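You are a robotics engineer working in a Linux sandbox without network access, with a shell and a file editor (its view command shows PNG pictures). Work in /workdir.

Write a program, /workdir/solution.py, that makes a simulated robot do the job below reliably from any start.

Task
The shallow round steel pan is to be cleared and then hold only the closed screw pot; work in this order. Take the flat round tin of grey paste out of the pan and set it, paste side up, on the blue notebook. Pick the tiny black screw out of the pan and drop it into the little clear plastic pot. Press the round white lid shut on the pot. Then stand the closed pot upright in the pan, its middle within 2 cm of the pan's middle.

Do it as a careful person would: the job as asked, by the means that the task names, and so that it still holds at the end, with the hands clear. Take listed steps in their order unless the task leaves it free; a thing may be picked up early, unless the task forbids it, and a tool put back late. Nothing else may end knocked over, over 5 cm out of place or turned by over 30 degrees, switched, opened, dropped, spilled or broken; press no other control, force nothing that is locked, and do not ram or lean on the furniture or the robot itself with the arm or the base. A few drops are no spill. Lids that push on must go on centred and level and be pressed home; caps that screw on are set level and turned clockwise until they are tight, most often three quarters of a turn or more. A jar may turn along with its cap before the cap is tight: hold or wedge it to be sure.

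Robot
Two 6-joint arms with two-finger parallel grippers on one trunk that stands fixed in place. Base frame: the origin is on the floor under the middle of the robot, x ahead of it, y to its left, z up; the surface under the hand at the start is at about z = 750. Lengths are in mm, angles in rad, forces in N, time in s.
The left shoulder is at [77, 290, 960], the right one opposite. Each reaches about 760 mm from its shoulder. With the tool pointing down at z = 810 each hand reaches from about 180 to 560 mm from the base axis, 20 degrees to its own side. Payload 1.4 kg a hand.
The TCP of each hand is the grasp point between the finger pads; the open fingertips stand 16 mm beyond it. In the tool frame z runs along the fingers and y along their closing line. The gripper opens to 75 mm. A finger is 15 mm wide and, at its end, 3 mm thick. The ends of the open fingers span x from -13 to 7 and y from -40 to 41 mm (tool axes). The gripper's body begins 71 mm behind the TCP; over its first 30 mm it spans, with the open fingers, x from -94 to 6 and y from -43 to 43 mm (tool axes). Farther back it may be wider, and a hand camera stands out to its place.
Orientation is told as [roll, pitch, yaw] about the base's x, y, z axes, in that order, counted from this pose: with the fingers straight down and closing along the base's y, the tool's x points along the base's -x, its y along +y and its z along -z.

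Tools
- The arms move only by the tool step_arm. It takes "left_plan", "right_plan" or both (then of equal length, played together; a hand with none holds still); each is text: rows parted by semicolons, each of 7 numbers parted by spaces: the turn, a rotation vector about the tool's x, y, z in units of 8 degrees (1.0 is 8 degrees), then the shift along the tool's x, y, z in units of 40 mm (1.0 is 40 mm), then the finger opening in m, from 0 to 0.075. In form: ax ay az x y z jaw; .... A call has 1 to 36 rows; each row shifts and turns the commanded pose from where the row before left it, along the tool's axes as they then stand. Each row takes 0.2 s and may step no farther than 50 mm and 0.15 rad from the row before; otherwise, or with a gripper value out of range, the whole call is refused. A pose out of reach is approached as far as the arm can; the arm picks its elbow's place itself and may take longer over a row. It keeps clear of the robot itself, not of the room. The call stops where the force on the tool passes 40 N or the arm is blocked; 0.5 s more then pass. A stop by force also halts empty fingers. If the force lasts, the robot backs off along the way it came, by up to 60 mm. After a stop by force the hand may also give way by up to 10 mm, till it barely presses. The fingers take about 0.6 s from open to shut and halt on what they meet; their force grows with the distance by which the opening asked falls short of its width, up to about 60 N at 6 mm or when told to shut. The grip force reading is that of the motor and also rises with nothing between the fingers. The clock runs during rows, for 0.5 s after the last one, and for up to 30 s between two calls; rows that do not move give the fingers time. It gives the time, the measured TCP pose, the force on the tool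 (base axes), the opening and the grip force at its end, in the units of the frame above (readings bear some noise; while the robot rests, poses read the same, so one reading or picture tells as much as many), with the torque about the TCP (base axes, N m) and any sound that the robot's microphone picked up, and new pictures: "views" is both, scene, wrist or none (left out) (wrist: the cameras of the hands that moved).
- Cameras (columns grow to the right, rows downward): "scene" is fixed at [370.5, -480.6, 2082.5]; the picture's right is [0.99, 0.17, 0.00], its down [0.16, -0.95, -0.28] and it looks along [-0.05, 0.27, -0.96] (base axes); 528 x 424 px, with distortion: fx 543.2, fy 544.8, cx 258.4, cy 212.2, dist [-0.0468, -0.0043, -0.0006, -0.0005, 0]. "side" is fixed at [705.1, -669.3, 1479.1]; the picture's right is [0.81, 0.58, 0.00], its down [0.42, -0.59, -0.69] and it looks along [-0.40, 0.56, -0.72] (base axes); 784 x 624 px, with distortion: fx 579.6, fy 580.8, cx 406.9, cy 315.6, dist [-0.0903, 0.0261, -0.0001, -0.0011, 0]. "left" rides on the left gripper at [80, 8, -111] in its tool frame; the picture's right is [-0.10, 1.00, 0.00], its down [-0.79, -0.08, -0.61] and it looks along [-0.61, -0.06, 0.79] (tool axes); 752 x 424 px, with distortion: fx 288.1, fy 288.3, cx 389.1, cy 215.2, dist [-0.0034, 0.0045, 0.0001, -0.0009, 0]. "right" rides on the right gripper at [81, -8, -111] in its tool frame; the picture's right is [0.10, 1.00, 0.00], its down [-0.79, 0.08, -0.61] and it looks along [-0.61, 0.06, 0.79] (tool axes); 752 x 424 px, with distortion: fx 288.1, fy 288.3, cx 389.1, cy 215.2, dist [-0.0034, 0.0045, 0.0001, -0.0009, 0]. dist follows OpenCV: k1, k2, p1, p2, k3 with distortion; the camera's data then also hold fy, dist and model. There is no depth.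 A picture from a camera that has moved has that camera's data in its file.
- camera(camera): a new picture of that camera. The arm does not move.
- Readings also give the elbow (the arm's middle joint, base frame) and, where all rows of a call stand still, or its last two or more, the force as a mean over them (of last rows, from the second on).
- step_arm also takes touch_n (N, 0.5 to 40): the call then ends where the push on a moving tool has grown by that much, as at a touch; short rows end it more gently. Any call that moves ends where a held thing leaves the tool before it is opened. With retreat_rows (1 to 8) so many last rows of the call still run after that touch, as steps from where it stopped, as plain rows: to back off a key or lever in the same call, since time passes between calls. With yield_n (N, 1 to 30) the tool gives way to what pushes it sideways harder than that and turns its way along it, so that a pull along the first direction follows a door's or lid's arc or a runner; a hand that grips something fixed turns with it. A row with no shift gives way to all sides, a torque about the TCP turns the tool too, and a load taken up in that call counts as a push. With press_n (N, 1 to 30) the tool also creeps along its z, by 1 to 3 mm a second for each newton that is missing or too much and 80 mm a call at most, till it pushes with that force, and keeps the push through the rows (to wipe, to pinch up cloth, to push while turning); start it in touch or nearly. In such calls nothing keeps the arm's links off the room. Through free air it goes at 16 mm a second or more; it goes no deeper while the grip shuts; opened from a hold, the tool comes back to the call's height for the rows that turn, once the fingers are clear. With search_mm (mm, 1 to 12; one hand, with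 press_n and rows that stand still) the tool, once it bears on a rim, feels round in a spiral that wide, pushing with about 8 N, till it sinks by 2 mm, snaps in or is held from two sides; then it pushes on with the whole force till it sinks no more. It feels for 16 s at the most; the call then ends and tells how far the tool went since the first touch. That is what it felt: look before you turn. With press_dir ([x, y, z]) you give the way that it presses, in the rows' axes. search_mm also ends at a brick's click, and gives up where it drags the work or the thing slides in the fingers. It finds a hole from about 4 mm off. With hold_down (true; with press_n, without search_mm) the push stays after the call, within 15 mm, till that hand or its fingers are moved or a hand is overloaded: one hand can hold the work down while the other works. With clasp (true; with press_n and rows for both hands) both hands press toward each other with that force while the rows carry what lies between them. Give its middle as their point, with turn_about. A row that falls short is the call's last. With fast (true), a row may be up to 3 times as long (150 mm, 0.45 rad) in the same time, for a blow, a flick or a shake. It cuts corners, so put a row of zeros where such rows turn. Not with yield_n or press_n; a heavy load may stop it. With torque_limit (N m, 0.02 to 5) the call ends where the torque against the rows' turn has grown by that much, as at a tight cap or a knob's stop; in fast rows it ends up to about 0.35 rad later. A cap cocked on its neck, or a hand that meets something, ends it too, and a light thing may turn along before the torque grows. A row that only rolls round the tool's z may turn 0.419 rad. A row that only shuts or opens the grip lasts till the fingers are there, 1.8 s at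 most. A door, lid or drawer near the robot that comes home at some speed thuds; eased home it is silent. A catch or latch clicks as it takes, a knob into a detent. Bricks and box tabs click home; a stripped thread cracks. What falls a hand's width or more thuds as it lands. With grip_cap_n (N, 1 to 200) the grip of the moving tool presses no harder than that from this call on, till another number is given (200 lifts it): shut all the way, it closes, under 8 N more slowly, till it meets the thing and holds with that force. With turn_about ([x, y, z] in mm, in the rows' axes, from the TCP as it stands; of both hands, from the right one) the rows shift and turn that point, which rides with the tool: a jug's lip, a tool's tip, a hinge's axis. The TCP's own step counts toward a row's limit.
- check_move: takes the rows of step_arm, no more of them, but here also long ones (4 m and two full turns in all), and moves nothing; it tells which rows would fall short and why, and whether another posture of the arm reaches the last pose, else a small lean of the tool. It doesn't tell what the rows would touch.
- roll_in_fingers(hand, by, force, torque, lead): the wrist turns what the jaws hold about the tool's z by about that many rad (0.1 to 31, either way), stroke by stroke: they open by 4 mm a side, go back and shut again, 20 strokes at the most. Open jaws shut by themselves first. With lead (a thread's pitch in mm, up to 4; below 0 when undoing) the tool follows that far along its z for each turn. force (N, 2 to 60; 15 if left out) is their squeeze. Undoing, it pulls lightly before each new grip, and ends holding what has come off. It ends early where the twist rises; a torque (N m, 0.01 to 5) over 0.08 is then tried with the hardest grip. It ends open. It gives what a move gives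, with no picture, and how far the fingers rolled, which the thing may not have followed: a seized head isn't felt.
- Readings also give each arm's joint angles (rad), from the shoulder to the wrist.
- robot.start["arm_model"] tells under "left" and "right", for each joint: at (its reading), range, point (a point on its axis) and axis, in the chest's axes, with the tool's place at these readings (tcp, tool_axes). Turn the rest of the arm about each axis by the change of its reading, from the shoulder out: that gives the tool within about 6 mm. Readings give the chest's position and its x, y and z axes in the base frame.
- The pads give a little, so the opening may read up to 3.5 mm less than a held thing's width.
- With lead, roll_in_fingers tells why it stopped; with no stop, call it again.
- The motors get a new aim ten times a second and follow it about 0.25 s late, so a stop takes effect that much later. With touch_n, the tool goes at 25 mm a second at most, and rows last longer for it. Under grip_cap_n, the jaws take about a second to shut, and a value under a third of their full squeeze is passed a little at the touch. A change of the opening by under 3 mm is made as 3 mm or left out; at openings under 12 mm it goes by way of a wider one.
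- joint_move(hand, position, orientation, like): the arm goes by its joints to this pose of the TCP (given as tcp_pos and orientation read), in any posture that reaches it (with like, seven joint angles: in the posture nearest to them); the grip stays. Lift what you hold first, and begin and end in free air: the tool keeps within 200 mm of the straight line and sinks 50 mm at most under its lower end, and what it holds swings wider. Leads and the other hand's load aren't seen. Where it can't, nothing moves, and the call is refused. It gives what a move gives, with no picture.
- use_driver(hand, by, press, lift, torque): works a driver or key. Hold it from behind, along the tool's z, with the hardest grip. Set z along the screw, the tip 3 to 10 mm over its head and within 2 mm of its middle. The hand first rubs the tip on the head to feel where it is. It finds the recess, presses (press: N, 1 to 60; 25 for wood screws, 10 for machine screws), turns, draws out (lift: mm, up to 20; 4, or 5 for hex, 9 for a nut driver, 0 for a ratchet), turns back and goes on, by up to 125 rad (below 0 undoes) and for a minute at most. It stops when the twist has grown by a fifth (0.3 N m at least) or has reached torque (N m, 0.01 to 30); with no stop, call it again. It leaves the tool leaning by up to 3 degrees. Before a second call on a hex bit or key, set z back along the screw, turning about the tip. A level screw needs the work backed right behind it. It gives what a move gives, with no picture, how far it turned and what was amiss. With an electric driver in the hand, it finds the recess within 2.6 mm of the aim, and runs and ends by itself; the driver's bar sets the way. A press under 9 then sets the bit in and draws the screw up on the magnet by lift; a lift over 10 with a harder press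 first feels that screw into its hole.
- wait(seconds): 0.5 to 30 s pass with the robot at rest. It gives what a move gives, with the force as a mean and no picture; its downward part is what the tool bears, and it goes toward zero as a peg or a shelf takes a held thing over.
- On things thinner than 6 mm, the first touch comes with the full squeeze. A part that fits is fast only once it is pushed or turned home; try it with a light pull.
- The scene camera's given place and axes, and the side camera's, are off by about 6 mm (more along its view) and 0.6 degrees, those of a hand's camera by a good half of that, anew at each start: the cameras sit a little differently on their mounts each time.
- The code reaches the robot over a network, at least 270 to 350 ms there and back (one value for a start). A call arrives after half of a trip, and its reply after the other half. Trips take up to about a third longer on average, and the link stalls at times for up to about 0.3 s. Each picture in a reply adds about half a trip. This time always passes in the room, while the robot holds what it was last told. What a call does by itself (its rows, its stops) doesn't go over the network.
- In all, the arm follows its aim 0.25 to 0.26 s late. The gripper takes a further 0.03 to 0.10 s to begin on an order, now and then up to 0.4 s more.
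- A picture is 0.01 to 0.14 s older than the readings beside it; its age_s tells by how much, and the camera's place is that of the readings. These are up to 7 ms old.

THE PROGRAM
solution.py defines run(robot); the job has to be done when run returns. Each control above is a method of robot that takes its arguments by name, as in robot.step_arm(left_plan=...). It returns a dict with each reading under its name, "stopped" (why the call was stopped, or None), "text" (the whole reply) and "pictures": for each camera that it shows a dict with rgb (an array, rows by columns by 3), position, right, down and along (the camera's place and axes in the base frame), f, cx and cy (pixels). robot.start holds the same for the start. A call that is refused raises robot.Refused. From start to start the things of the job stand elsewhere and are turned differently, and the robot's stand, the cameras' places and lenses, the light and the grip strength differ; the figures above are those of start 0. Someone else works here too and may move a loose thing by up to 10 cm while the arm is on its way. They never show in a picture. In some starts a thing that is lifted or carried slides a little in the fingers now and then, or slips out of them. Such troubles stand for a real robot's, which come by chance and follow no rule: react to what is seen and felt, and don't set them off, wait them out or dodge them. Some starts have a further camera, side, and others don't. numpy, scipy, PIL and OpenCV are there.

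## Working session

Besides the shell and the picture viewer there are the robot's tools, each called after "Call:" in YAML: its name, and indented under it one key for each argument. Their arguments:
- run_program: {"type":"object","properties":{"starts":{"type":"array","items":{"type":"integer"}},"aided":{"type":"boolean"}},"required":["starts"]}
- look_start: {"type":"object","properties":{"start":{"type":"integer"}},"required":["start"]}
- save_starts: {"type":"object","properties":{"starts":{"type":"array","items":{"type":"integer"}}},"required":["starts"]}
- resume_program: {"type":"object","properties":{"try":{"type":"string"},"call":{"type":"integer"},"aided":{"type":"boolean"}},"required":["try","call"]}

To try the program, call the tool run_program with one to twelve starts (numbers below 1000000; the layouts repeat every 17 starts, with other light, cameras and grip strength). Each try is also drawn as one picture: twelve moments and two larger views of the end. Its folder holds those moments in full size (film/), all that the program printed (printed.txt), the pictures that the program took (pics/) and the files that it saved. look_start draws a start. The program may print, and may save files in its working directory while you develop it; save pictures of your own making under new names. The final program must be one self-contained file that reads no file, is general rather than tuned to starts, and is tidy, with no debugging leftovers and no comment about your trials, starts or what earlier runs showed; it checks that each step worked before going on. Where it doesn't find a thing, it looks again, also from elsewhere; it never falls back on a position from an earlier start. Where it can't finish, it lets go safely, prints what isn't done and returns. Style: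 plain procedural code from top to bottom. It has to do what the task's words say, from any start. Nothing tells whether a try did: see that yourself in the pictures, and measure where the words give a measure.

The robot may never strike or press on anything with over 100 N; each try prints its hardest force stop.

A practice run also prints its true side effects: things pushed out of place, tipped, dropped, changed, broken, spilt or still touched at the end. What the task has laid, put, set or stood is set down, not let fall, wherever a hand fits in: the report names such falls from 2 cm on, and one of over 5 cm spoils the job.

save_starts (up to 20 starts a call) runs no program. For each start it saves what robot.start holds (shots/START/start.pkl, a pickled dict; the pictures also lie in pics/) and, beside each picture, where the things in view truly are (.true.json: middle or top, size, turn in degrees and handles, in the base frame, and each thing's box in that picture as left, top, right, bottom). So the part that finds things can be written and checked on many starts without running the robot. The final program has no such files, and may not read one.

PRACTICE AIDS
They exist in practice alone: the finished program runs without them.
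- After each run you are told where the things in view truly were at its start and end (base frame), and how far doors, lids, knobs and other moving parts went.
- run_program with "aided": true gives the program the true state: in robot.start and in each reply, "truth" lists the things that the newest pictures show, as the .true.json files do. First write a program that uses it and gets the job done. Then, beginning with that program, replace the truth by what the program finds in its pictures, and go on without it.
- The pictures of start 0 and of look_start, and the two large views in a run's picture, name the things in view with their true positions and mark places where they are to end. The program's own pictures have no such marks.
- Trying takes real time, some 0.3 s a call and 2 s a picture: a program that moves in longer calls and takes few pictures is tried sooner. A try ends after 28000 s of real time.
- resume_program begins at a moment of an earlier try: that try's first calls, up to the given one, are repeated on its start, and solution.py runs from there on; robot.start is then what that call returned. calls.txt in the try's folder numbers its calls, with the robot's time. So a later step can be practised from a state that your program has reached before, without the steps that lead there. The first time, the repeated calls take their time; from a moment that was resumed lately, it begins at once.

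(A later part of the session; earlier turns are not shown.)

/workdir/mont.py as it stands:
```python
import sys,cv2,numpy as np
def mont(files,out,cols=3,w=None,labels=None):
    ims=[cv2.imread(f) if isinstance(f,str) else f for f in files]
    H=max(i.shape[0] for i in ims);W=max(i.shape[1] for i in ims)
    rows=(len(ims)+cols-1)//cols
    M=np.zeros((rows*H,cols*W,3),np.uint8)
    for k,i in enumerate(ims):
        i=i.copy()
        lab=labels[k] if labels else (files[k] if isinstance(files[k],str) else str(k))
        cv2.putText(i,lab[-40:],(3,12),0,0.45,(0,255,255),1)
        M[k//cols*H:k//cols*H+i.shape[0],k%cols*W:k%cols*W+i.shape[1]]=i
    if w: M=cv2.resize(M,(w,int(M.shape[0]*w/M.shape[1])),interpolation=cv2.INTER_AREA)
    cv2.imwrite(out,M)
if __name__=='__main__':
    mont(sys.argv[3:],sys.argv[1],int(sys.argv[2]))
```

View /workdir/v/a.png

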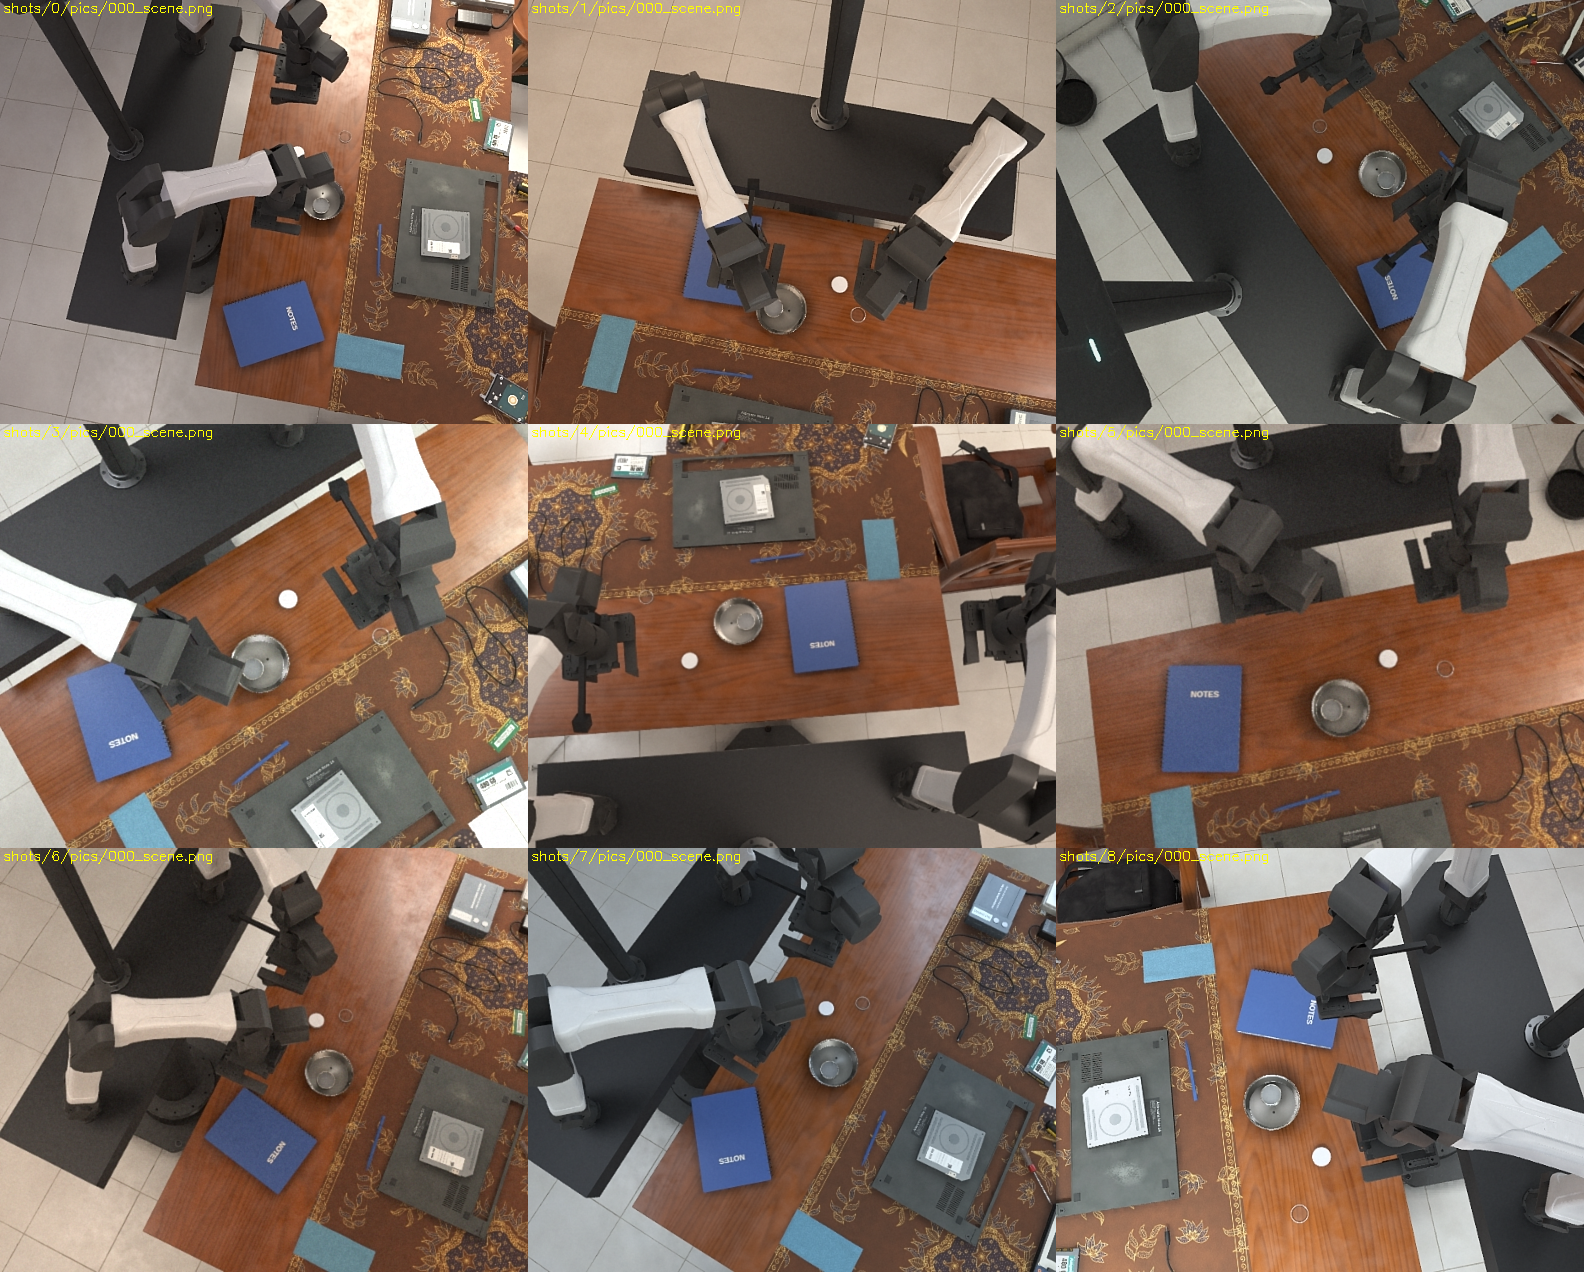

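View /workdir/v/c.png

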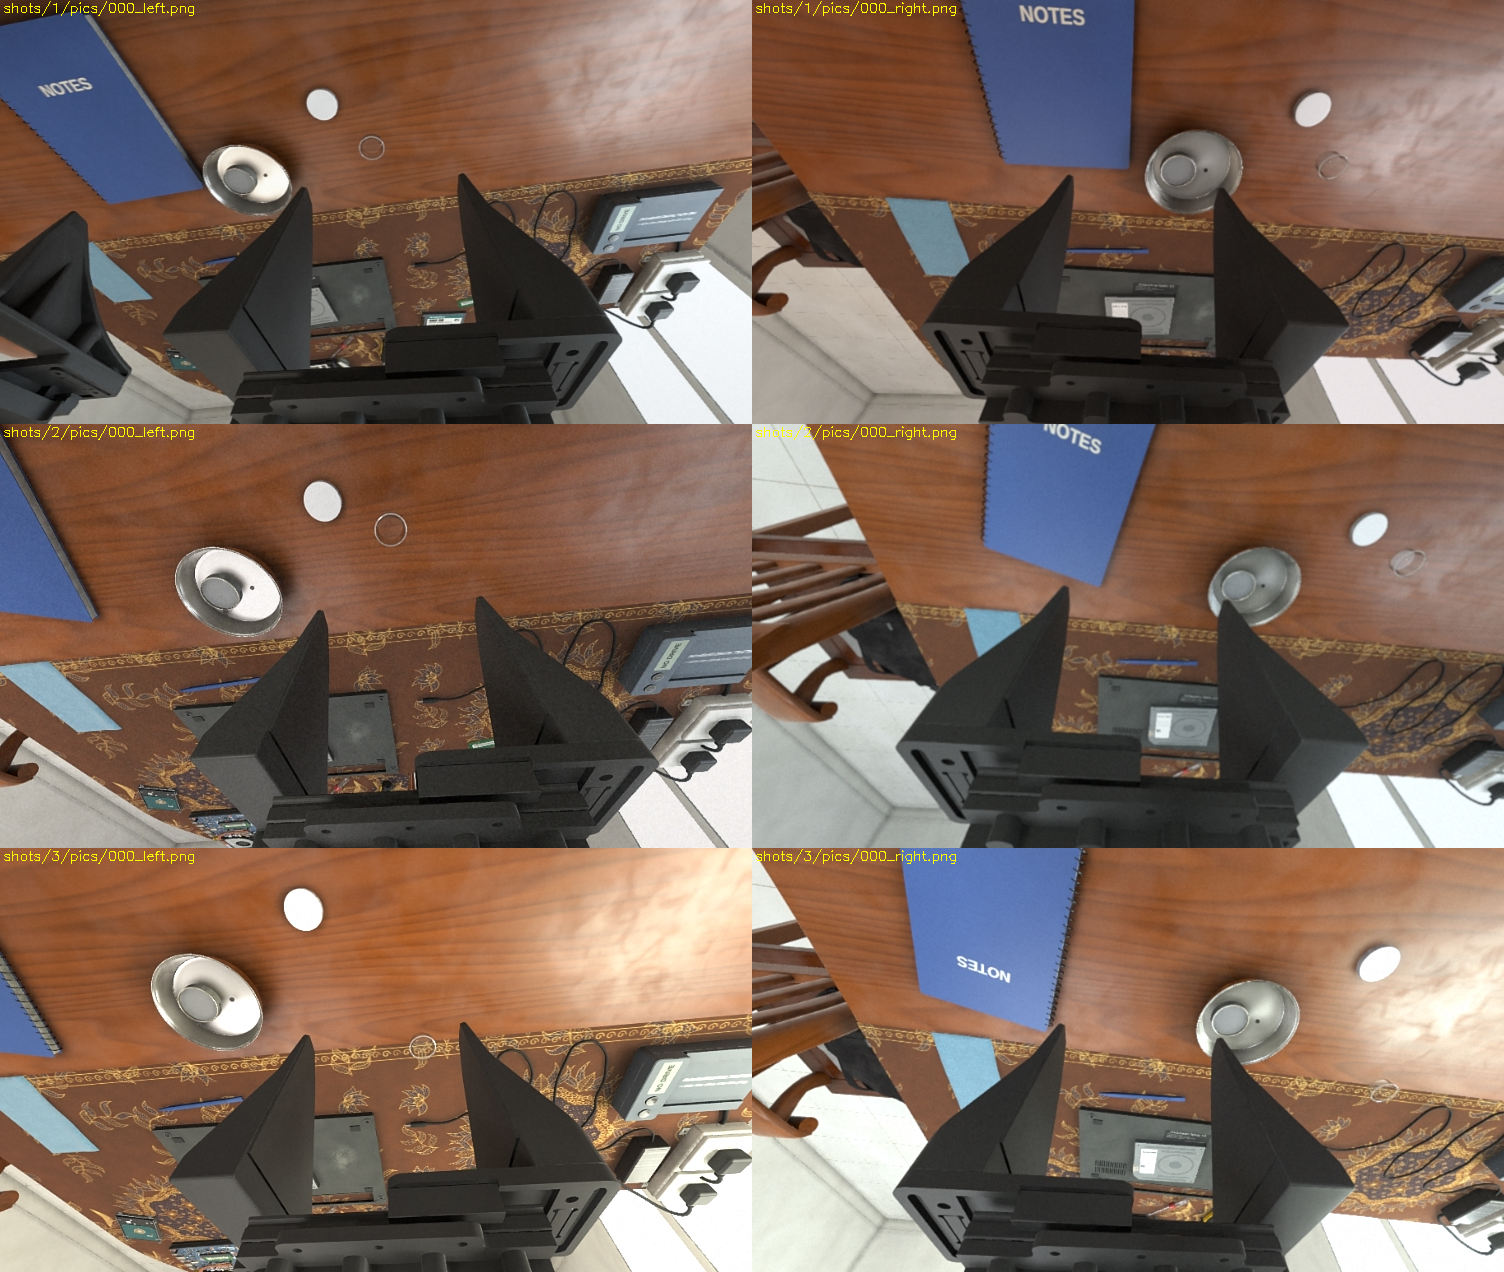

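```bash
cd /workdir; cat > solution.py <<'E'
import numpy as np, pickle, os
from scipy.spatial.transform import Rotation as Rot
R0=np.diag([-1.,1,-1])
def rot_of(o): return Rot.from_euler('xyz',o).as_matrix()@R0
LOG=[]
def rows_to(p,R,p1,R1,jaw,step=40,ang=0.13):
    rv=Rot.from_matrix(R.T@R1).as_rotvec()
    n=int(max(1,np.ceil(np.linalg.norm(p1-p)/step),np.ceil(np.linalg.norm(rv)/ang)))
    out=[];Rc=R.copy()
    for i in range(n):
        d=Rc.T@((p1-p)/n)
        out.append(list(np.degrees(rv/n)/8)+list(d/40)+[jaw/1000])
        Rc=Rc@Rot.from_rotvec(rv/n).as_matrix()
    return out
def txt(rows): return '; '.join(' '.join('%.5f'%v for v in r) for r in rows)
def run(robot):
    print(os.getcwd(), os.listdir('.'))
    s=robot.start
    print(s['truth'])
    th={t['name']:t for t in (s['truth']['things'] if isinstance(s['truth'],dict) else s['truth'])}
    pan=np.array(th['steel parts dish']['centre']); pot=np.array(th['screw pot']['centre']); lid=np.array(th['screw pot lid']['centre'])
    cmd={h:(np.array(s[h+'_tcp_pos']),rot_of(s[h+'_orientation'])) for h in ('left','right')}
    def go(h,p,o,jaw=75,views='wrist',**kw):
        p=np.array(p,float);R=rot_of(o)
        rows=rows_to(*cmd[h],p,R,jaw)
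        r=robot.step_arm(**{h+'_plan':txt(rows)},views=views,**kw)
        cmd[h]=(p,R)
        print(h,'cmd',p,o,'got',r[h+'_tcp_pos'],r[h+'_orientation'],r[h+'_contact_force'],r[h+'_finger_gap'],r['stopped'],r['time_s'])
        LOG.append((h,p,o,r))
        return r
    go('right',[300,-350,1000],[0,0,0])
    r=go('left',[pan[0],pan[1],950],[0,0,0]); print(r['text'])
    go('left',[pan[0],pan[1],950],[0,0,0])
    go('left',[pan[0],pan[1],950],[0,0,0])
    go('left',[pan[0],pan[1],880],[0,0,0])
    go('left',[pan[0],pan[1],830],[0,0,0])
    go('left',[pan[0],pan[1],830],[0,0,0],jaw=40)
    go('left',[pan[0],pan[1],830],[0,0,0],jaw=15)
    go('left',[pan[0],pan[1],830],[0,0,0],jaw=0)
    go('left',[pan[0],pan[1]+15,815],[0,0,0],jaw=20,views='both')
    go('left',[pan[0],pan[1],860],[0,0,0],jaw=75)
    go('left',[lid[0],lid[1],860],[0,0,0])
    go('left',[lid[0],lid[1],800],[0,0,0])
    go('left',[pot[0],pot[1],860],[0,0,0])
    go('left',[pot[0],pot[1],810],[0,0,0],views='both')
    go('left',[pot[0],pot[1],900],[0,0,0])
    pickle.dump((s,LOG),open('log.pkl','wb'))
E
```

```text
(no output)
```

Call:
run_program:
  starts: [0]
  aided: true

```text
start 0: the program ran to its end; ended at 24 s after 16 calls; force stops 0; side effects: none; picture: runs/002_start0/film.png
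truly, at the start (base frame, mm): thermal paste tin middle [450.0, -47.0, 766.0], turned 90.0 degrees; notebook middle [377.0, -351.0, 756.0], turned -63.0 degrees; screw pot middle [487.0, 154.0, 761.0], turned 17.0 degrees; parts dish top [450.0, -30.0, 760.0], turned 90.0 degrees; screw pot lid middle [370.0, 90.0, 754.0], turned 90.0 degrees; steel parts dish middle [450.0, -30.0, 766.0], turned 90.0 degrees; paste spreader middle [610.0, -132.0, 754.0], turned 94.0 degrees
truly, at the end (base frame, mm): thermal paste tin middle [450.0, -47.0, 766.0], turned 90.0 degrees; notebook middle [377.0, -351.0, 756.0], turned -63.0 degrees; cover screw middle [450.0, -12.0, 762.0], turned 90.0 degrees; screw pot middle [487.0, 154.0, 761.0], turned 17.0 degrees; parts dish top [450.0, -30.0, 760.0], turned 90.0 degrees; screw pot lid middle [370.0, 90.0, 754.0], turned 90.0 degrees; steel parts dish middle [450.0, -30.0, 766.0], turned 90.0 degrees; laptop charging plug middle [685.0, 189.0, 755.0], turned -180.0 degrees; charger lead middle [670.0, 399.0, 753.0]; test button middle [640.0, 512.0, 785.0], slid to -0.0 (shut 0.0, open 2.0); erase button middle [664.0, 512.0, 785.0], slid to -0.0 (shut 0.0, open 2.0); cleaning cloth middle [615.0, -392.0, 751.0], its own corners [[695.0, -431.0, 751.0], [694.0, -431.0, 752.0], [535.0, -427.0, 752.0], [536.0, -428.0, 751.0]], 54% lying open; drive tester middle [625.0, 575.0, 768.0], turned 90.0 degrees
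truly, parts that move: test button slides from 0 (shut) to 2 (open) mm: -0 at the start, -0 to -0 on the way, -0 at the end; erase button slides from 0 (shut) to 2 (open) mm: -0 at the start, -0 to -0 on the way, -0 at the end
, 60.5, 980.3]
left_orientation: [-0.009, -0.007, 0.0]
left_contact_force: [-8.3, 6.7, -3.7]
left_moment: [-0.06, -0.03, -0.03]
left_finger_gap: 75.0
left_finger_force: 0.0
left_joint angles: [0.588, 0.656, 0.0, 0.948, 1.525, 1.567, 0.588]
left_elbow: [211.0, 199.1, 1168.9]
left hand out of reach, approached as far as the arm can: row 3 (row 3: joint 4 at its end (1 is at the shoulder); short by 5.0 mm and 0.0 rad)
right_tcp_pos: [298.9, -353.2, 997.4]
right_orientation: [-0.004, 0.005, -0.004]
right_contact_force: [-1.5, 1.3, -3.4]
right_moment: [-0.08, -0.05, -0.02]
right_finger_gap: 75.0
right_finger_force: 0.1
right_joint angles: [-0.185, 0.065, 0.0, 1.691, 1.391, 1.574, -0.182]
right_elbow: [95.9, -307.1, 1223.0]
left joints allow a turn about the tool's z of: [0.175, -1.396]
chest position: [0.1, -0.2, 960.1]
chest axes: [[1.0, 0.0, 0.0], [0.0, 1.0, 0.0], [0.0, 0.0, 1.0]]
left cmd [450. -30. 950.] [0, 0, 0] got [374.3, 60.2, 980.2] [-0.011, -0.007, 0.0] [-4.4, 2.6, -2.2] 75.0 None 4.7
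left cmd [450. -30. 950.] [0, 0, 0] got [374.3, 60.1, 980.2] [-0.011, -0.007, 0.0] [-5.0, 4.0, -1.7] 75.0 None 6.0
left cmd [450. -30. 880.] [0, 0, 0] got [373.9, 57.0, 906.2] [-0.005, 0.0, 0.0] [3.3, -2.2, 2.3] 75.0 None 7.4
left cmd [450. -30. 830.] [0, 0, 0] got [374.1, 56.1, 862.1] [-0.014, -0.014, 0.0] [1.3, -0.8, 2.9] 75.0 None 8.8
left cmd [450. -30. 830.] [0, 0, 0] got [374.2, 56.0, 861.2] [-0.016, -0.014, 0.0] [0.5, 0.7, 1.8] 40.0 None 10.2
left cmd [450. -30. 830.] [0, 0, 0] got [374.3, 56.0, 861.0] [-0.016, -0.014, 0.0] [0.0, -0.2, 1.7] 15.0 None 11.6
left cmd [450. -30. 830.] [0, 0, 0] got [373.3, 56.4, 859.5] [-0.014, -0.012, 0.0] [-3.0, 1.9, 0.8] 0.0 None 13.0
left cmd [450. -15. 815.] [0, 0, 0] got [372.7, 68.9, 843.4] [-0.009, -0.003, 0.002] [0.7, -2.3, 0.8] 20.0 None 14.2
left cmd [450. -30. 860.] [0, 0, 0] got [371.0, 59.0, 878.9] [0.003, 0.012, 0.0] [0.6, -0.2, -2.0] 75.0 None 15.7
left cmd [370.  90. 860.] [0, 0, 0] got [295.7, 179.3, 885.0] [0.0, 0.003, 0.002] [4.1, -2.7, -0.2] 75.0 None 17.5
left cmd [370.  90. 800.] [0, 0, 0] got [298.5, 177.0, 828.8] [-0.007, -0.012, 0.0] [-0.3, -0.3, 3.1] 75.0 None 18.9
left cmd [487. 154. 860.] [0, 0, 0] got [408.8, 243.0, 888.4] [0.001, -0.005, 0.002] [-7.8, 0.7, -1.3] 75.0 None 20.7
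left cmd [487. 154. 810.] [0, 0, 0] got [412.2, 242.2, 838.0] [0.0, -0.014, 0.002] [-0.5, 0.5, 2.1] 75.0 None 22.1
left cmd [487. 154. 900.] [0, 0, 0] got [406.5, 242.8, 917.6] [0.003, 0.014, 0.0] [-1.9, 0.5, -2.7] 75.0 None 23.9
```

```bash
cd /workdir; ls . runs runs/002_start0 runs/002_start0/pics; head -c 2500 runs/002_start0/printed.txt; cat runs/002_start0/calls.txt | cut -c1-200 | head -20
```

```text
.:
mont.py
pics
runs
shots
solution.py
start0
summ.py
v

runs:
002_start0

runs/002_start0:
calls.txt
film
film.png
log.pkl
pics
printed.txt
solution.py

runs/002_start0/pics:
000_left.json
000_left.png
000_right.json
000_right.png
000_scene.json
000_scene.png
000_side.json
000_side.png
001_right.json
001_right.png
002_left.json
002_left.png
003_left.json
003_left.png
004_left.json
004_left.png
006_left.json
006_left.png
007_left.json
007_left.png
008_left.json
008_left.png
009_left.json
009_left.png
011_left.json
011_left.png
012_left.json
012_left.png
012_scene.json
012_scene.png
013_left.json
013_left.png
014_left.json
014_left.png
015_left.json
015_left.png
016_left.json
016_left.png
018_left.json
018_left.png
018_scene.json
018_scene.png
019_left.json
019_left.png
/workdir/runs/002_start0 ['.link', 'solution.py', 'printed.txt', 'pics']
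[{'name': 'thermal paste tin', 'centre': [450.0, -47.0, 766.0], 'size': [42.0, 42.0, 12.0], 'yaw': 90.0, 'tilt': 0, 'foot_top_z': [760.0, 772.0]}, {'name': 'notebook', 'centre': [377.0, -351.0, 756.0], 'size': [155.0, 210.0, 13.0], 'yaw': -63.0, 'tilt': 0, 'foot_top_z': [750.0, 763.0]}, {'name': 'screw pot', 'centre': [487.0, 154.0, 761.0], 'size': [31.0, 29.0, 21.0], 'yaw': 17.0, 'tilt': 0, 'foot_top_z': [750.0, 771.0]}, {'name': 'parts dish', 'top': [450.0, -30.0, 760.0], 'size': [71.0, 71.0], 'yaw': 90.0}, {'name': 'screw pot lid', 'centre': [370.0, 90.0, 754.0], 'size': [37.0, 37.0, 8.0], 'yaw': 90.0, 'tilt': 0, 'foot_top_z': [750.0, 757.0]}, {'name': 'steel parts dish', 'centre': [450.0, -30.0, 766.0], 'size': [112.0, 110.0, 32.0], 'yaw': 90.0, 'tilt': 0, 'foot_top_z': [750.0, 781.0]}, {'name': 'paste spreader', 'centre': [610.0, -132.0, 754.0], 'size': [135.0, 8.0, 6.0], 'yaw': 94.0, 'tilt': 9, 'foot_top_z': [750.0, 757.0]}]
right cmd [ 300. -350. 1000.] [0, 0, 0] got [299.0, -352.8, 997.4] [-0.004, 0.004, -0.002] [-1.7, 1.5, -2.8] 75.0 None 1.9
left cmd [450. -30. 950.] [0, 0, 0] got [374.1, 60.5, 980.3] [-0.009, -0.007, 0.0] [-8.3, 6.7, -3.7] 75.0 None 3.5
time_s: 3.5
left_tcp_pos: [374.1, 60.5, 980.3]
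left_orientation: [-0.009, -0.007, 0.0]
left_contact_force: [-8.3, 6.7, -3.7]
left_moment: [-0.06, -0.03, -0.03]
left_finger_gap: 75.0
left_finger_force: 0.0
left_joint angles: [0.588, 0.656, 0.0, 0.948, 1.525, 1.567, 0.588]
left_elbow: [211.0, 199.1, 1168.9]
left hand out of reach, approached as far as the arm can: row 3 (row 3: joint 4 at its end (1 is at the shoulder); short by 5.0 mm and 0.0 rad)
right_tcp_pos: [298.9, -353.2, 997.4]
right_orientation: [-0.004, 0.005, -0.004]
right_contact_force: [-1.5, 1.3, -3.4]
right_moment: [-0.08, -0.05, -0.02]
right_finger_gap: 75.0
right_finger_force: 0.1
right_joint angles: [-0.185, 0.065, 0.0, 1.691, 1.391, 1.574, -0.182]
right_elbow: [95.9, -307.1, 1223.0]
left joints allow a turn about the tool's z of: [0.175, -1.396]
chest position: [0.1, -0.2, 960.1]
chest axes: [[1.0, 0.0, 0.0], [0.0, 1.0, 0.0], [0.0, 0.0, 1.0]]
left cmd [450. -30. 950.] [0, 0, 0] got [374.3, 60.2, 980.2] [-0.011, -0.007, 0.0] [-4.4, 2.6, -2.2] 75.0 None 4.7
left cmd [450. -30. 950.] [0, 0, 0] got [374.3, 60.1, 980.2] [-0.011, -0.007, 0.0] [-5.0, 4.0, -1.7] 75.0 None 6.0
left cmd [450. -30. 880.] [0, 0, 0] got [373.9, 57.0, 906.2] [-0.005, 0.0, 0.0] [3.3, -2.2,1 1.9 s step_arm
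2 3.5 s step_arm
3 4.7 s step_arm
4 6.0 s step_arm
5 7.4 s step_arm
6 8.8 s step_arm
7 10.2 s step_arm
8 11.6 s step_arm
9 13.0 s step_arm
10 14.2 s step_arm
11 15.7 s step_arm
12 17.5 s step_arm
13 18.9 s step_arm
14 20.7 s step_arm
15 22.1 s step_arm
16 23.9 s step_arm
```

View /workdir/runs/002_start0/film.png

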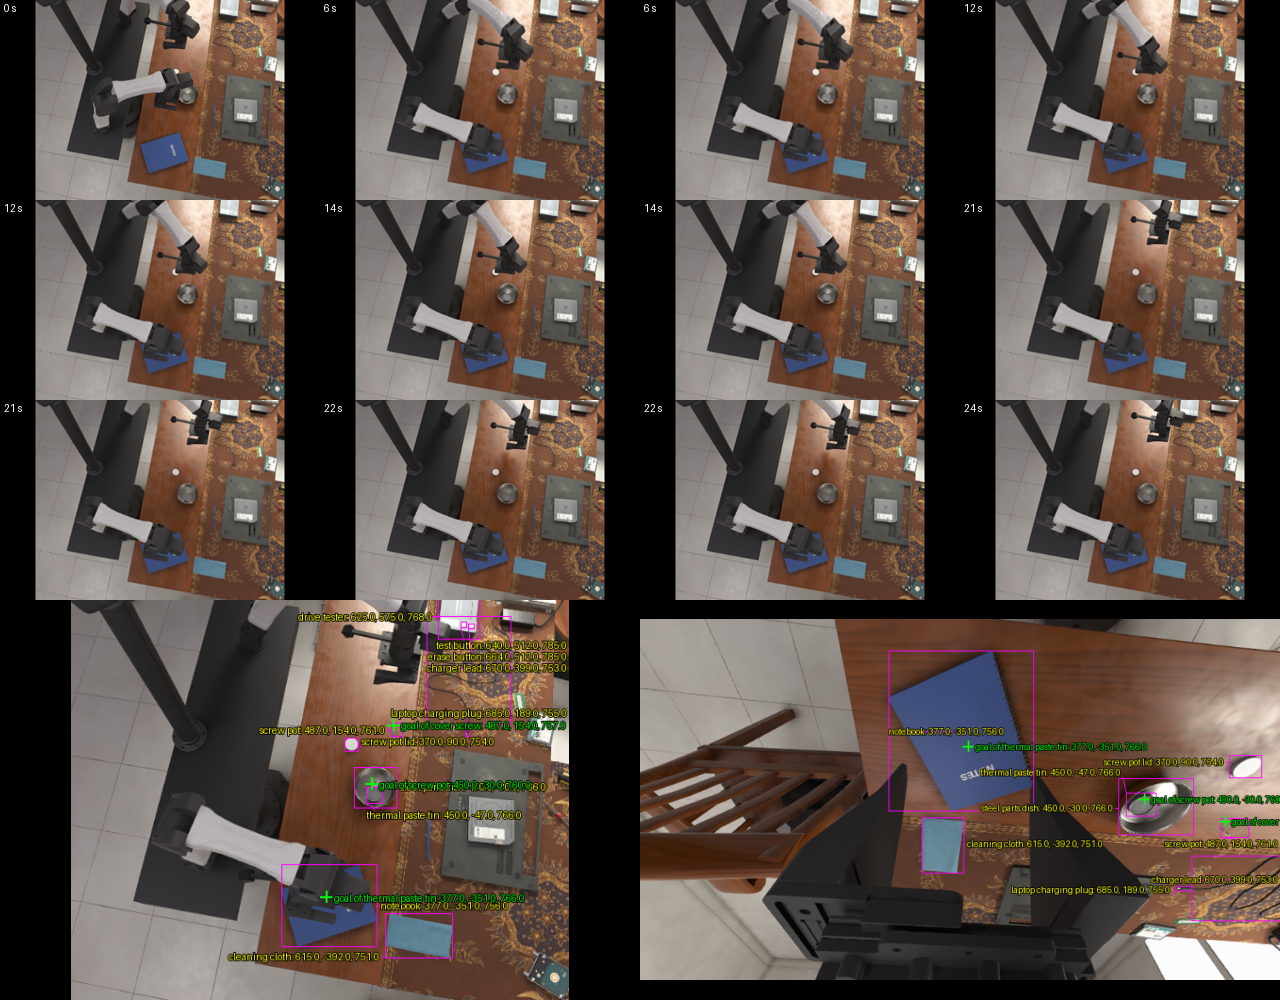

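```bash
cd /workdir; cat > kin.py <<'E'
import numpy as np
from scipy.spatial.transform import Rotation as Rot
R0=np.diag([-1.,1,-1])
def rot_of(o): return Rot.from_euler('xyz',o).as_matrix()@R0
J=[0,1,3,4,5,6]
class Kin:
    def __init__(s,start,h):
        m=start['arm_model'][h]
        s.at=np.array(m['at'])[J]; s.rng=np.array(m['range'])[J]
        A=np.array(start['chest axes']).T; c=np.array(start['chest position'])
        A=np.eye(3); c=np.array([0,0,960.])
        s.pt=np.array(m['point'])[J]@A.T+c; ax=np.array(m['axis'])[J]@A.T; s.ax=ax/np.linalg.norm(ax,axis=1)[:,None]
        s.tcp=A@np.array(m['tcp'])+c; s.R=Rot.from_matrix(A@np.array(m['tool_axes']).T).as_matrix()
    def fk(s,q,jac=False):
        R=np.eye(3);t=np.zeros(3);P=[];W=[]
        for i in range(6):
            P.append(R@s.pt[i]+t);W.append(R@s.ax[i])
            Ri=Rot.from_rotvec(s.ax[i]*(q[i]-s.at[i])).as_matrix()
            t=t+R@(s.pt[i]-Ri@s.pt[i]); R=R@Ri
        p=R@s.tcp+t
        if jac:
            P=np.array(P);W=np.array(W)
            return p,R@s.R,np.vstack([np.cross(W,p-P).T,W.T])
        return p,R@s.R
    def ik(s,p,R,q=None):
        q=(s.at if q is None else q).copy()
        for _ in range(40):
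            p0,R0_,Jm=s.fk(q,True)
            e=np.r_[p-p0,200*Rot.from_matrix(R@R0_.T).as_rotvec()]
            if np.linalg.norm(e)<0.01: return q
            Jm[3:]*=200
            dq=np.linalg.solve(Jm.T@Jm+25*np.eye(6),Jm.T@e)
            q=q+dq*min(1,0.4/np.abs(dq).max())
        return None
    def margin(s,q):
        return -9 if q is None else min((q-s.rng[:,0]).min(),(s.rng[:,1]-q).min())
E
python3 - <<'E'
import pickle,numpy as np
from kin import *
s,L=pickle.load(open('runs/002_start0/log.pkl','rb'))
K=Kin(s,'left')
for h,p,o,r in L[1:]:
    q=np.array(r['left_joint angles'])[J]; p,R=K.fk(q)
    print(np.round(p-r['left_tcp_pos'],1), np.round(np.degrees(Rot.from_matrix(R@rot_of(r['left_orientation']).T).as_rotvec()),2), q)
for t in L[9][3]['truth']: print(t)
np.set_printoptions(precision=2,suppress=True,linewidth=200)
for xy in [(400,-30),(450,-30),(500,-30),(500,20),(500,70),(530,330),(320,90),(530,240),(560,240),(600,0)]:
    for z in (770,800,830,860,900,950):
        q=K.ik(np.array([*xy,z]),rot_of([0,0,0]))
        print(xy,z,q,round(K.margin(q),2))
E
```

```text
[ 0.1 -0.1  0.1] [-0.06 -0.08 -0.  ] [0.588 0.656 0.948 1.525 1.567 0.588]
[ 0.2 -0.2 -0.1] [ 0.01 -0.05 -0.  ] [0.588 0.658 0.946 1.525 1.566 0.588]
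[ 0.2 -0.1 -0.1] [ 0.01 -0.05 -0.  ] [0.588 0.658 0.946 1.525 1.566 0.588]
[ 0.  -0.2  0.4] [-0.08 -0.06 -0.12] [0.595 0.653 1.248 1.236 1.566 0.593]
[-0.2 -0.4 -0.6] [-0.02  0.08 -0.  ] [0.597 0.674 1.393 1.056 1.566 0.597]
[ 0.2  0.4 -0.4] [0.07 0.03 0.  ] [0.595 0.674 1.396 1.052 1.566 0.595]
[ 0.3  0.3 -0.3] [ 0.03 -0.02  0.  ] [0.595 0.674 1.396 1.051 1.566 0.595]
[-0.  -0.1  0.1] [ 0.02  0.01 -0.12] [0.597 0.674 1.401 1.049 1.566 0.595]
[-0.   0.4 -0.3] [ 0.09  0.01 -0.  ] [0.572 0.674 1.471 0.99  1.566 0.574]
[-0.1 -0.1  0. ] [ 0.    0.06 -0.11] [0.595 0.672 1.33  1.152 1.566 0.593]
[ 0.3 -0.4 -0.1] [-0.01  0.05 -0.12] [0.407 0.197 1.995 0.953 1.569 0.407]
[ 0.4 -0.3  0.2] [-0.04 -0.09 -0.  ] [0.41  0.295 2.117 0.714 1.569 0.41 ]
[ 0.6 -0.2  0.1] [ 0.01 -0.16 -0.  ] [0.145 0.518 1.534 1.082 1.573 0.147]
[ 0.3  0.1 -0.1] [ 0.01 -0.04  0.06] [0.145 0.586 1.637 0.904 1.573 0.148]
[ 0.2  0.4 -0.1] [0.09 0.06 0.11] [0.145 0.508 1.436 1.213 1.573 0.147]
{'name': 'thermal paste tin', 'centre': [450.0, -47.0, 766.0], 'size': [42.0, 42.0, 12.0], 'yaw': 90.0, 'tilt': 0, 'foot_top_z': [760.0, 772.0]}
{'name': 'notebook', 'centre': [377.0, -351.0, 756.0], 'size': [155.0, 210.0, 13.0], 'yaw': -63.0, 'tilt': 0, 'foot_top_z': [750.0, 763.0]}
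{'name': 'cover screw', 'centre': [450.0, -12.0, 762.0], 'size': [5.0, 5.0, 4.0], 'yaw': 90.0, 'tilt': 0, 'foot_top_z': [760.0, 764.0]}
{'name': 'screw pot', 'centre': [487.0, 154.0, 761.0], 'size': [31.0, 29.0, 21.0], 'yaw': 17.0, 'tilt': 0, 'foot_top_z': [750.0, 771.0]}
{'name': 'parts dish', 'top': [450.0, -30.0, 760.0], 'size': [71.0, 71.0], 'yaw': 90.0}
{'name': 'screw pot lid', 'centre': [370.0, 90.0, 754.0], 'size': [37.0, 37.0, 8.0], 'yaw': 90.0, 'tilt': 0, 'foot_top_z': [750.0, 757.0]}
{'name': 'steel parts dish', 'centre': [450.0, -30.0, 766.0], 'size': [112.0, 110.0, 32.0], 'yaw': 90.0, 'tilt': 0, 'foot_top_z': [750.0, 781.0]}
{'name': 'paste spreader', 'centre': [610.0, -132.0, 754.0], 'size': [135.0, 8.0, 6.0], 'yaw': 94.0, 'tilt': 9, 'foot_top_z': [750.0, 757.0]}
{'name': 'laptop charging plug', 'centre': [685.0, 189.0, 755.0], 'size': [9.0, 8.0, 34.0], 'yaw': -180.0, 'tilt': 90, 'foot_top_z': [751.0, 760.0]}
{'name': 'cleaning cloth', 'centre': [615.0, -392.0, 751.0], 'corners': [[535.0, -349.0, 751.0], [536.0, -428.0, 751.0], [695.0, -431.0, 751.0], [696.0, -352.0, 751.0]], 'top_z': 754.0, 'own_corners': [[695.0, -431.0, 751.0], [694.0, -431.0, 752.0], [535.0, -427.0, 752.0], [536.0, -428.0, 751.0]], 'lies_open': 0.54}
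{'name': 'laptop bottom cover', 'centre': [779.0, -54.0, 756.0], 'size': [353.0, 251.0, 10.0], 'yaw': 90.0, 'tilt': 0, 'foot_top_z': [751.0, 761.0]}
{'name': 'DVD drive', 'centre': [768.0, -65.0, 764.0], 'size': [125.0, 122.0, 9.0], 'yaw': 94.0, 'tilt': 0, 'foot_top_z': [759.0, 768.0]}
(400, -30) 770 [0.71 1.15 0.89 1.1  1.57 0.71] 0.44
(400, -30) 800 [0.71 1.11 0.84 1.18 1.57 0.71] 0.35
(400, -30) 830 [0.71 1.09 0.76 1.29 1.57 0.71] 0.25
(400, -30) 860 [0.71 1.1  0.64 1.41 1.57 0.71] 0.13
(400, -30) 900 None -9
(400, -30) 950 None -9
(450, -30) 770 None -9
(450, -30) 800 None -9
(450, -30) 830 None -9
(450, -30) 860 None -9
(450, -30) 900 None -9
(450, -30) 950 None -9
(500, -30) 770 None -9
(500, -30) 800 None -9
(500, -30) 830 None -9
(500, -30) 860 None -9
(500, -30) 900 None -9
(500, -30) 950 None -9
(500, 20) 770 None -9
(500, 20) 800 None -9
(500, 20) 830 None -9
(500, 20) 860 None -9
(500, 20) 900 None -9
(500, 20) 950 None -9
(500, 70) 770 None -9
(500, 70) 800 None -9
(500, 70) 830 None -9
(500, 70) 860 None -9
(500, 70) 900 None -9
(500, 70) 950 None -9
(530, 330) 770 [-0.06  1.2   0.78  1.15  1.57 -0.06] 0.38
(530, 330) 800 [-0.06  1.17  0.72  1.24  1.57 -0.06] 0.29
(530, 330) 830 [-0.06  1.17  0.62  1.36  1.57 -0.06] 0.18
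(530, 330) 860 [-0.06  1.21  0.41  1.52  1.57 -0.06] 0.02
(530, 330) 900 None -9
(530, 330) 950 None -9
(320, 90) 770 [0.6  0.63 1.88 0.63 1.57 0.6 ] 0.9
(320, 90) 800 [0.6  0.56 1.85 0.73 1.57 0.6 ] 0.81
(320, 90) 830 [0.6  0.51 1.8  0.83 1.57 0.6 ] 0.7
(320, 90) 860 [0.6  0.46 1.75 0.94 1.57 0.6 ] 0.6
(320, 90) 900 [0.6  0.41 1.65 1.08 1.57 0.6 ] 0.45
(320, 90) 950 [0.6  0.38 1.49 1.27 1.57 0.6 ] 0.26
(530, 240) 770 [0.12 1.22 0.74 1.17 1.57 0.12] 0.36
(530, 240) 800 [0.12 1.2  0.68 1.27 1.57 0.12] 0.27
(530, 240) 830 [0.12 1.19 0.56 1.38 1.57 0.12] 0.15
(530, 240) 860 None -9
(530, 240) 900 None -9
(530, 240) 950 None -9
(560, 240) 770 None -9
(560, 240) 800 None -9
(560, 240) 830 None -9
(560, 240) 860 None -9
(560, 240) 900 None -9
(560, 240) 950 None -9
(600, 0) 770 None -9
(600, 0) 800 None -9
(600, 0) 830 None -9
(600, 0) 860 None -9
(600, 0) 900 None -9
(600, 0) 950 None -9
```

```bash
cd /workdir; python3 mont.py v/a.png 2 runs/002_start0/pics/0{07,08,09,11,12,15}_left.png
```

```text
(no output)
```

View /workdir/v/a.png

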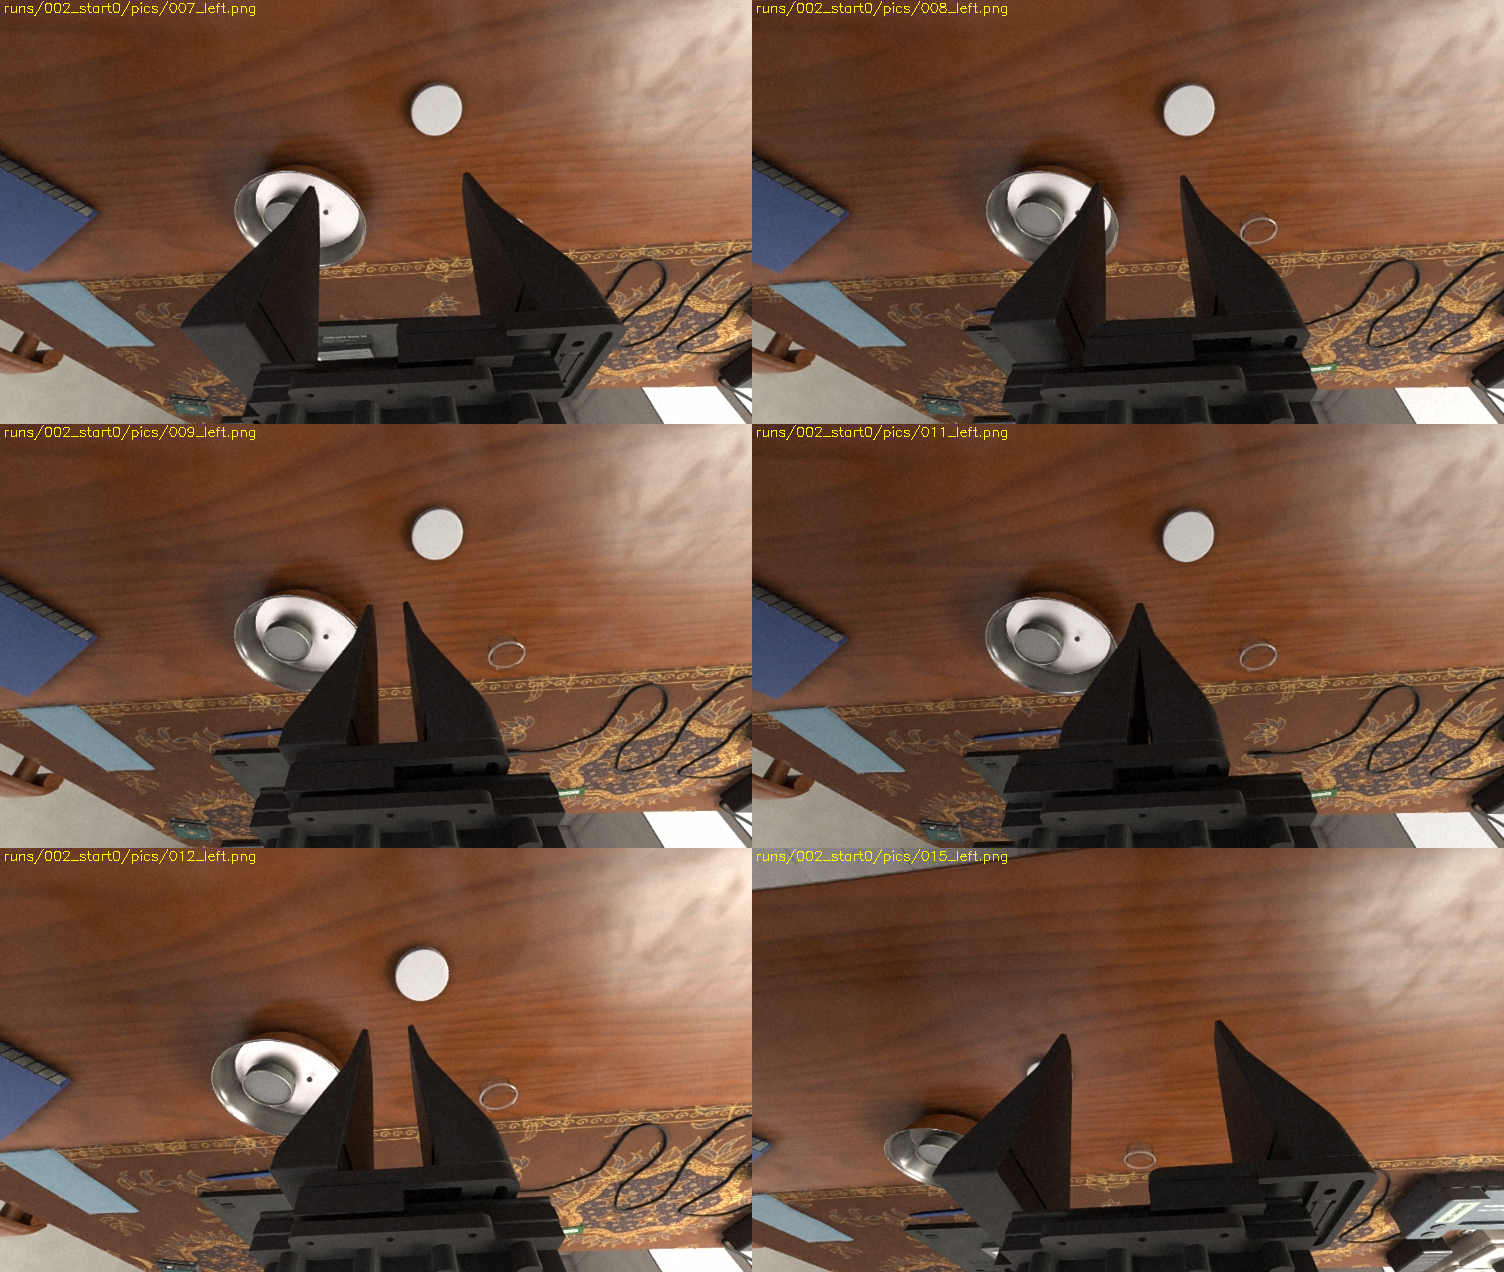

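```bash
cd /workdir; cat > dev.py <<'E'
import numpy as np, pickle
from kin import *
def pose_R(yaw,tilt,roll=0): return rot_of(np.radians([roll,-tilt,yaw]))
def rows_to(p,R,p1,R1,jaw,step=40,ang=0.13):
    rv=Rot.from_matrix(R.T@R1).as_rotvec()
    n=int(max(1,np.ceil(np.linalg.norm(p1-p)/step),np.ceil(np.linalg.norm(rv)/ang)))
    out=[];Rc=R.copy()
    for i in range(n):
        d=Rc.T@((p1-p)/n)
        out.append(list(np.degrees(rv/n)/8)+list(d/40)+[jaw/1000])
        Rc=Rc@Rot.from_rotvec(rv/n).as_matrix()
    return out
def txt(rows): return '; '.join(' '.join('%.5f'%v for v in r) for r in rows)
class Dev:
    def __init__(s,robot):
        s.robot=robot; s.st=robot.start; s.LOG=[]
        s.K={h:Kin(s.st,h) for h in ('left','right')}
        s.cmd={h:(np.array(s.st[h+'_tcp_pos']),rot_of(s.st[h+'_orientation'])) for h in ('left','right')}
        s.th={t['name']:t for t in s.st.get('truth',[])}
    def go(s,h,p,R,jaw=75,views='wrist',tag='',hold=0,**kw):
        p=np.array(p,float)
        rows=rows_to(*s.cmd[h],p,R,jaw)+[[0]*6+[jaw/1000]]*hold
        r=s.robot.step_arm(**{h+'_plan':txt(rows)},views=views,**kw)
        s.cmd[h]=(p,R)
        if 'out of reach' in r['text'] or r['stopped']: print(tag,r['text'])
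        s.LOG.append(dict(h=h,p=p,R=R,r=r,tag=tag,jaw=jaw))
        return r
    def ok(s,h,p,R,m=0.12):
        q=s.K[h].ik(np.array(p,float),R)
        return s.K[h].margin(q)>m and q[2]>0.5
    def save(s): pickle.dump((s.st,s.LOG),open('log.pkl','wb'))
E
cat > solution.py <<'E'
import sys; sys.path.insert(0,'/workdir')
from dev import *
def run(robot):
    D=Dev(robot); rng=np.random.default_rng(1)
    print(robot.check_move(left_plan='0 0 0 0 0 0.5 0.075'))
    D.go('right',[280,-380,980],pose_R(0,0),views='none')
    h='left'
    D.go(h,[300,200,920],pose_R(0,0))
    n=0
    while n<26:
        p=np.array([rng.uniform(320,520),rng.uniform(-20,300),rng.choice([820,830,860,900,940])])
        rad=np.degrees(np.arctan2(p[1]-300,p[0]-60))
        R=pose_R(rad+rng.uniform(-35,35),rng.uniform(-15,20))
        p0,R1=D.cmd[h]
        if not D.ok(h,p,R): continue
        D.go(h,p,R,jaw=rng.choice([20,45,75]),tag='rand',hold=1); n+=1
    p=np.array([420,110,825.]);R=pose_R(-25,5)
    D.go(h,p,R,tag='base',jaw=30)
    q=D.K[h].ik(p,R)
    for j in range(6):
        for d in (0.04,0.02,0,-0.02,-0.04,0):
            qq=q.copy();qq[j]+=d*(0.6 if j<3 else 1.5)
            D.go(h,*D.K[h].fk(qq),jaw=30,tag='j%d'%j,hold=1)
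    for j in range(6):
        for d in list(range(0,8))+list(range(8,-8,-1))+list(range(-8,1)):
            qq=q.copy();qq[j]+=d*(0.003 if j<3 else 0.006)
            D.go(h,*D.K[h].fk(qq),jaw=30,tag='f%d'%j,views='none')
    D.save()
E
```

```text
(no output)
```

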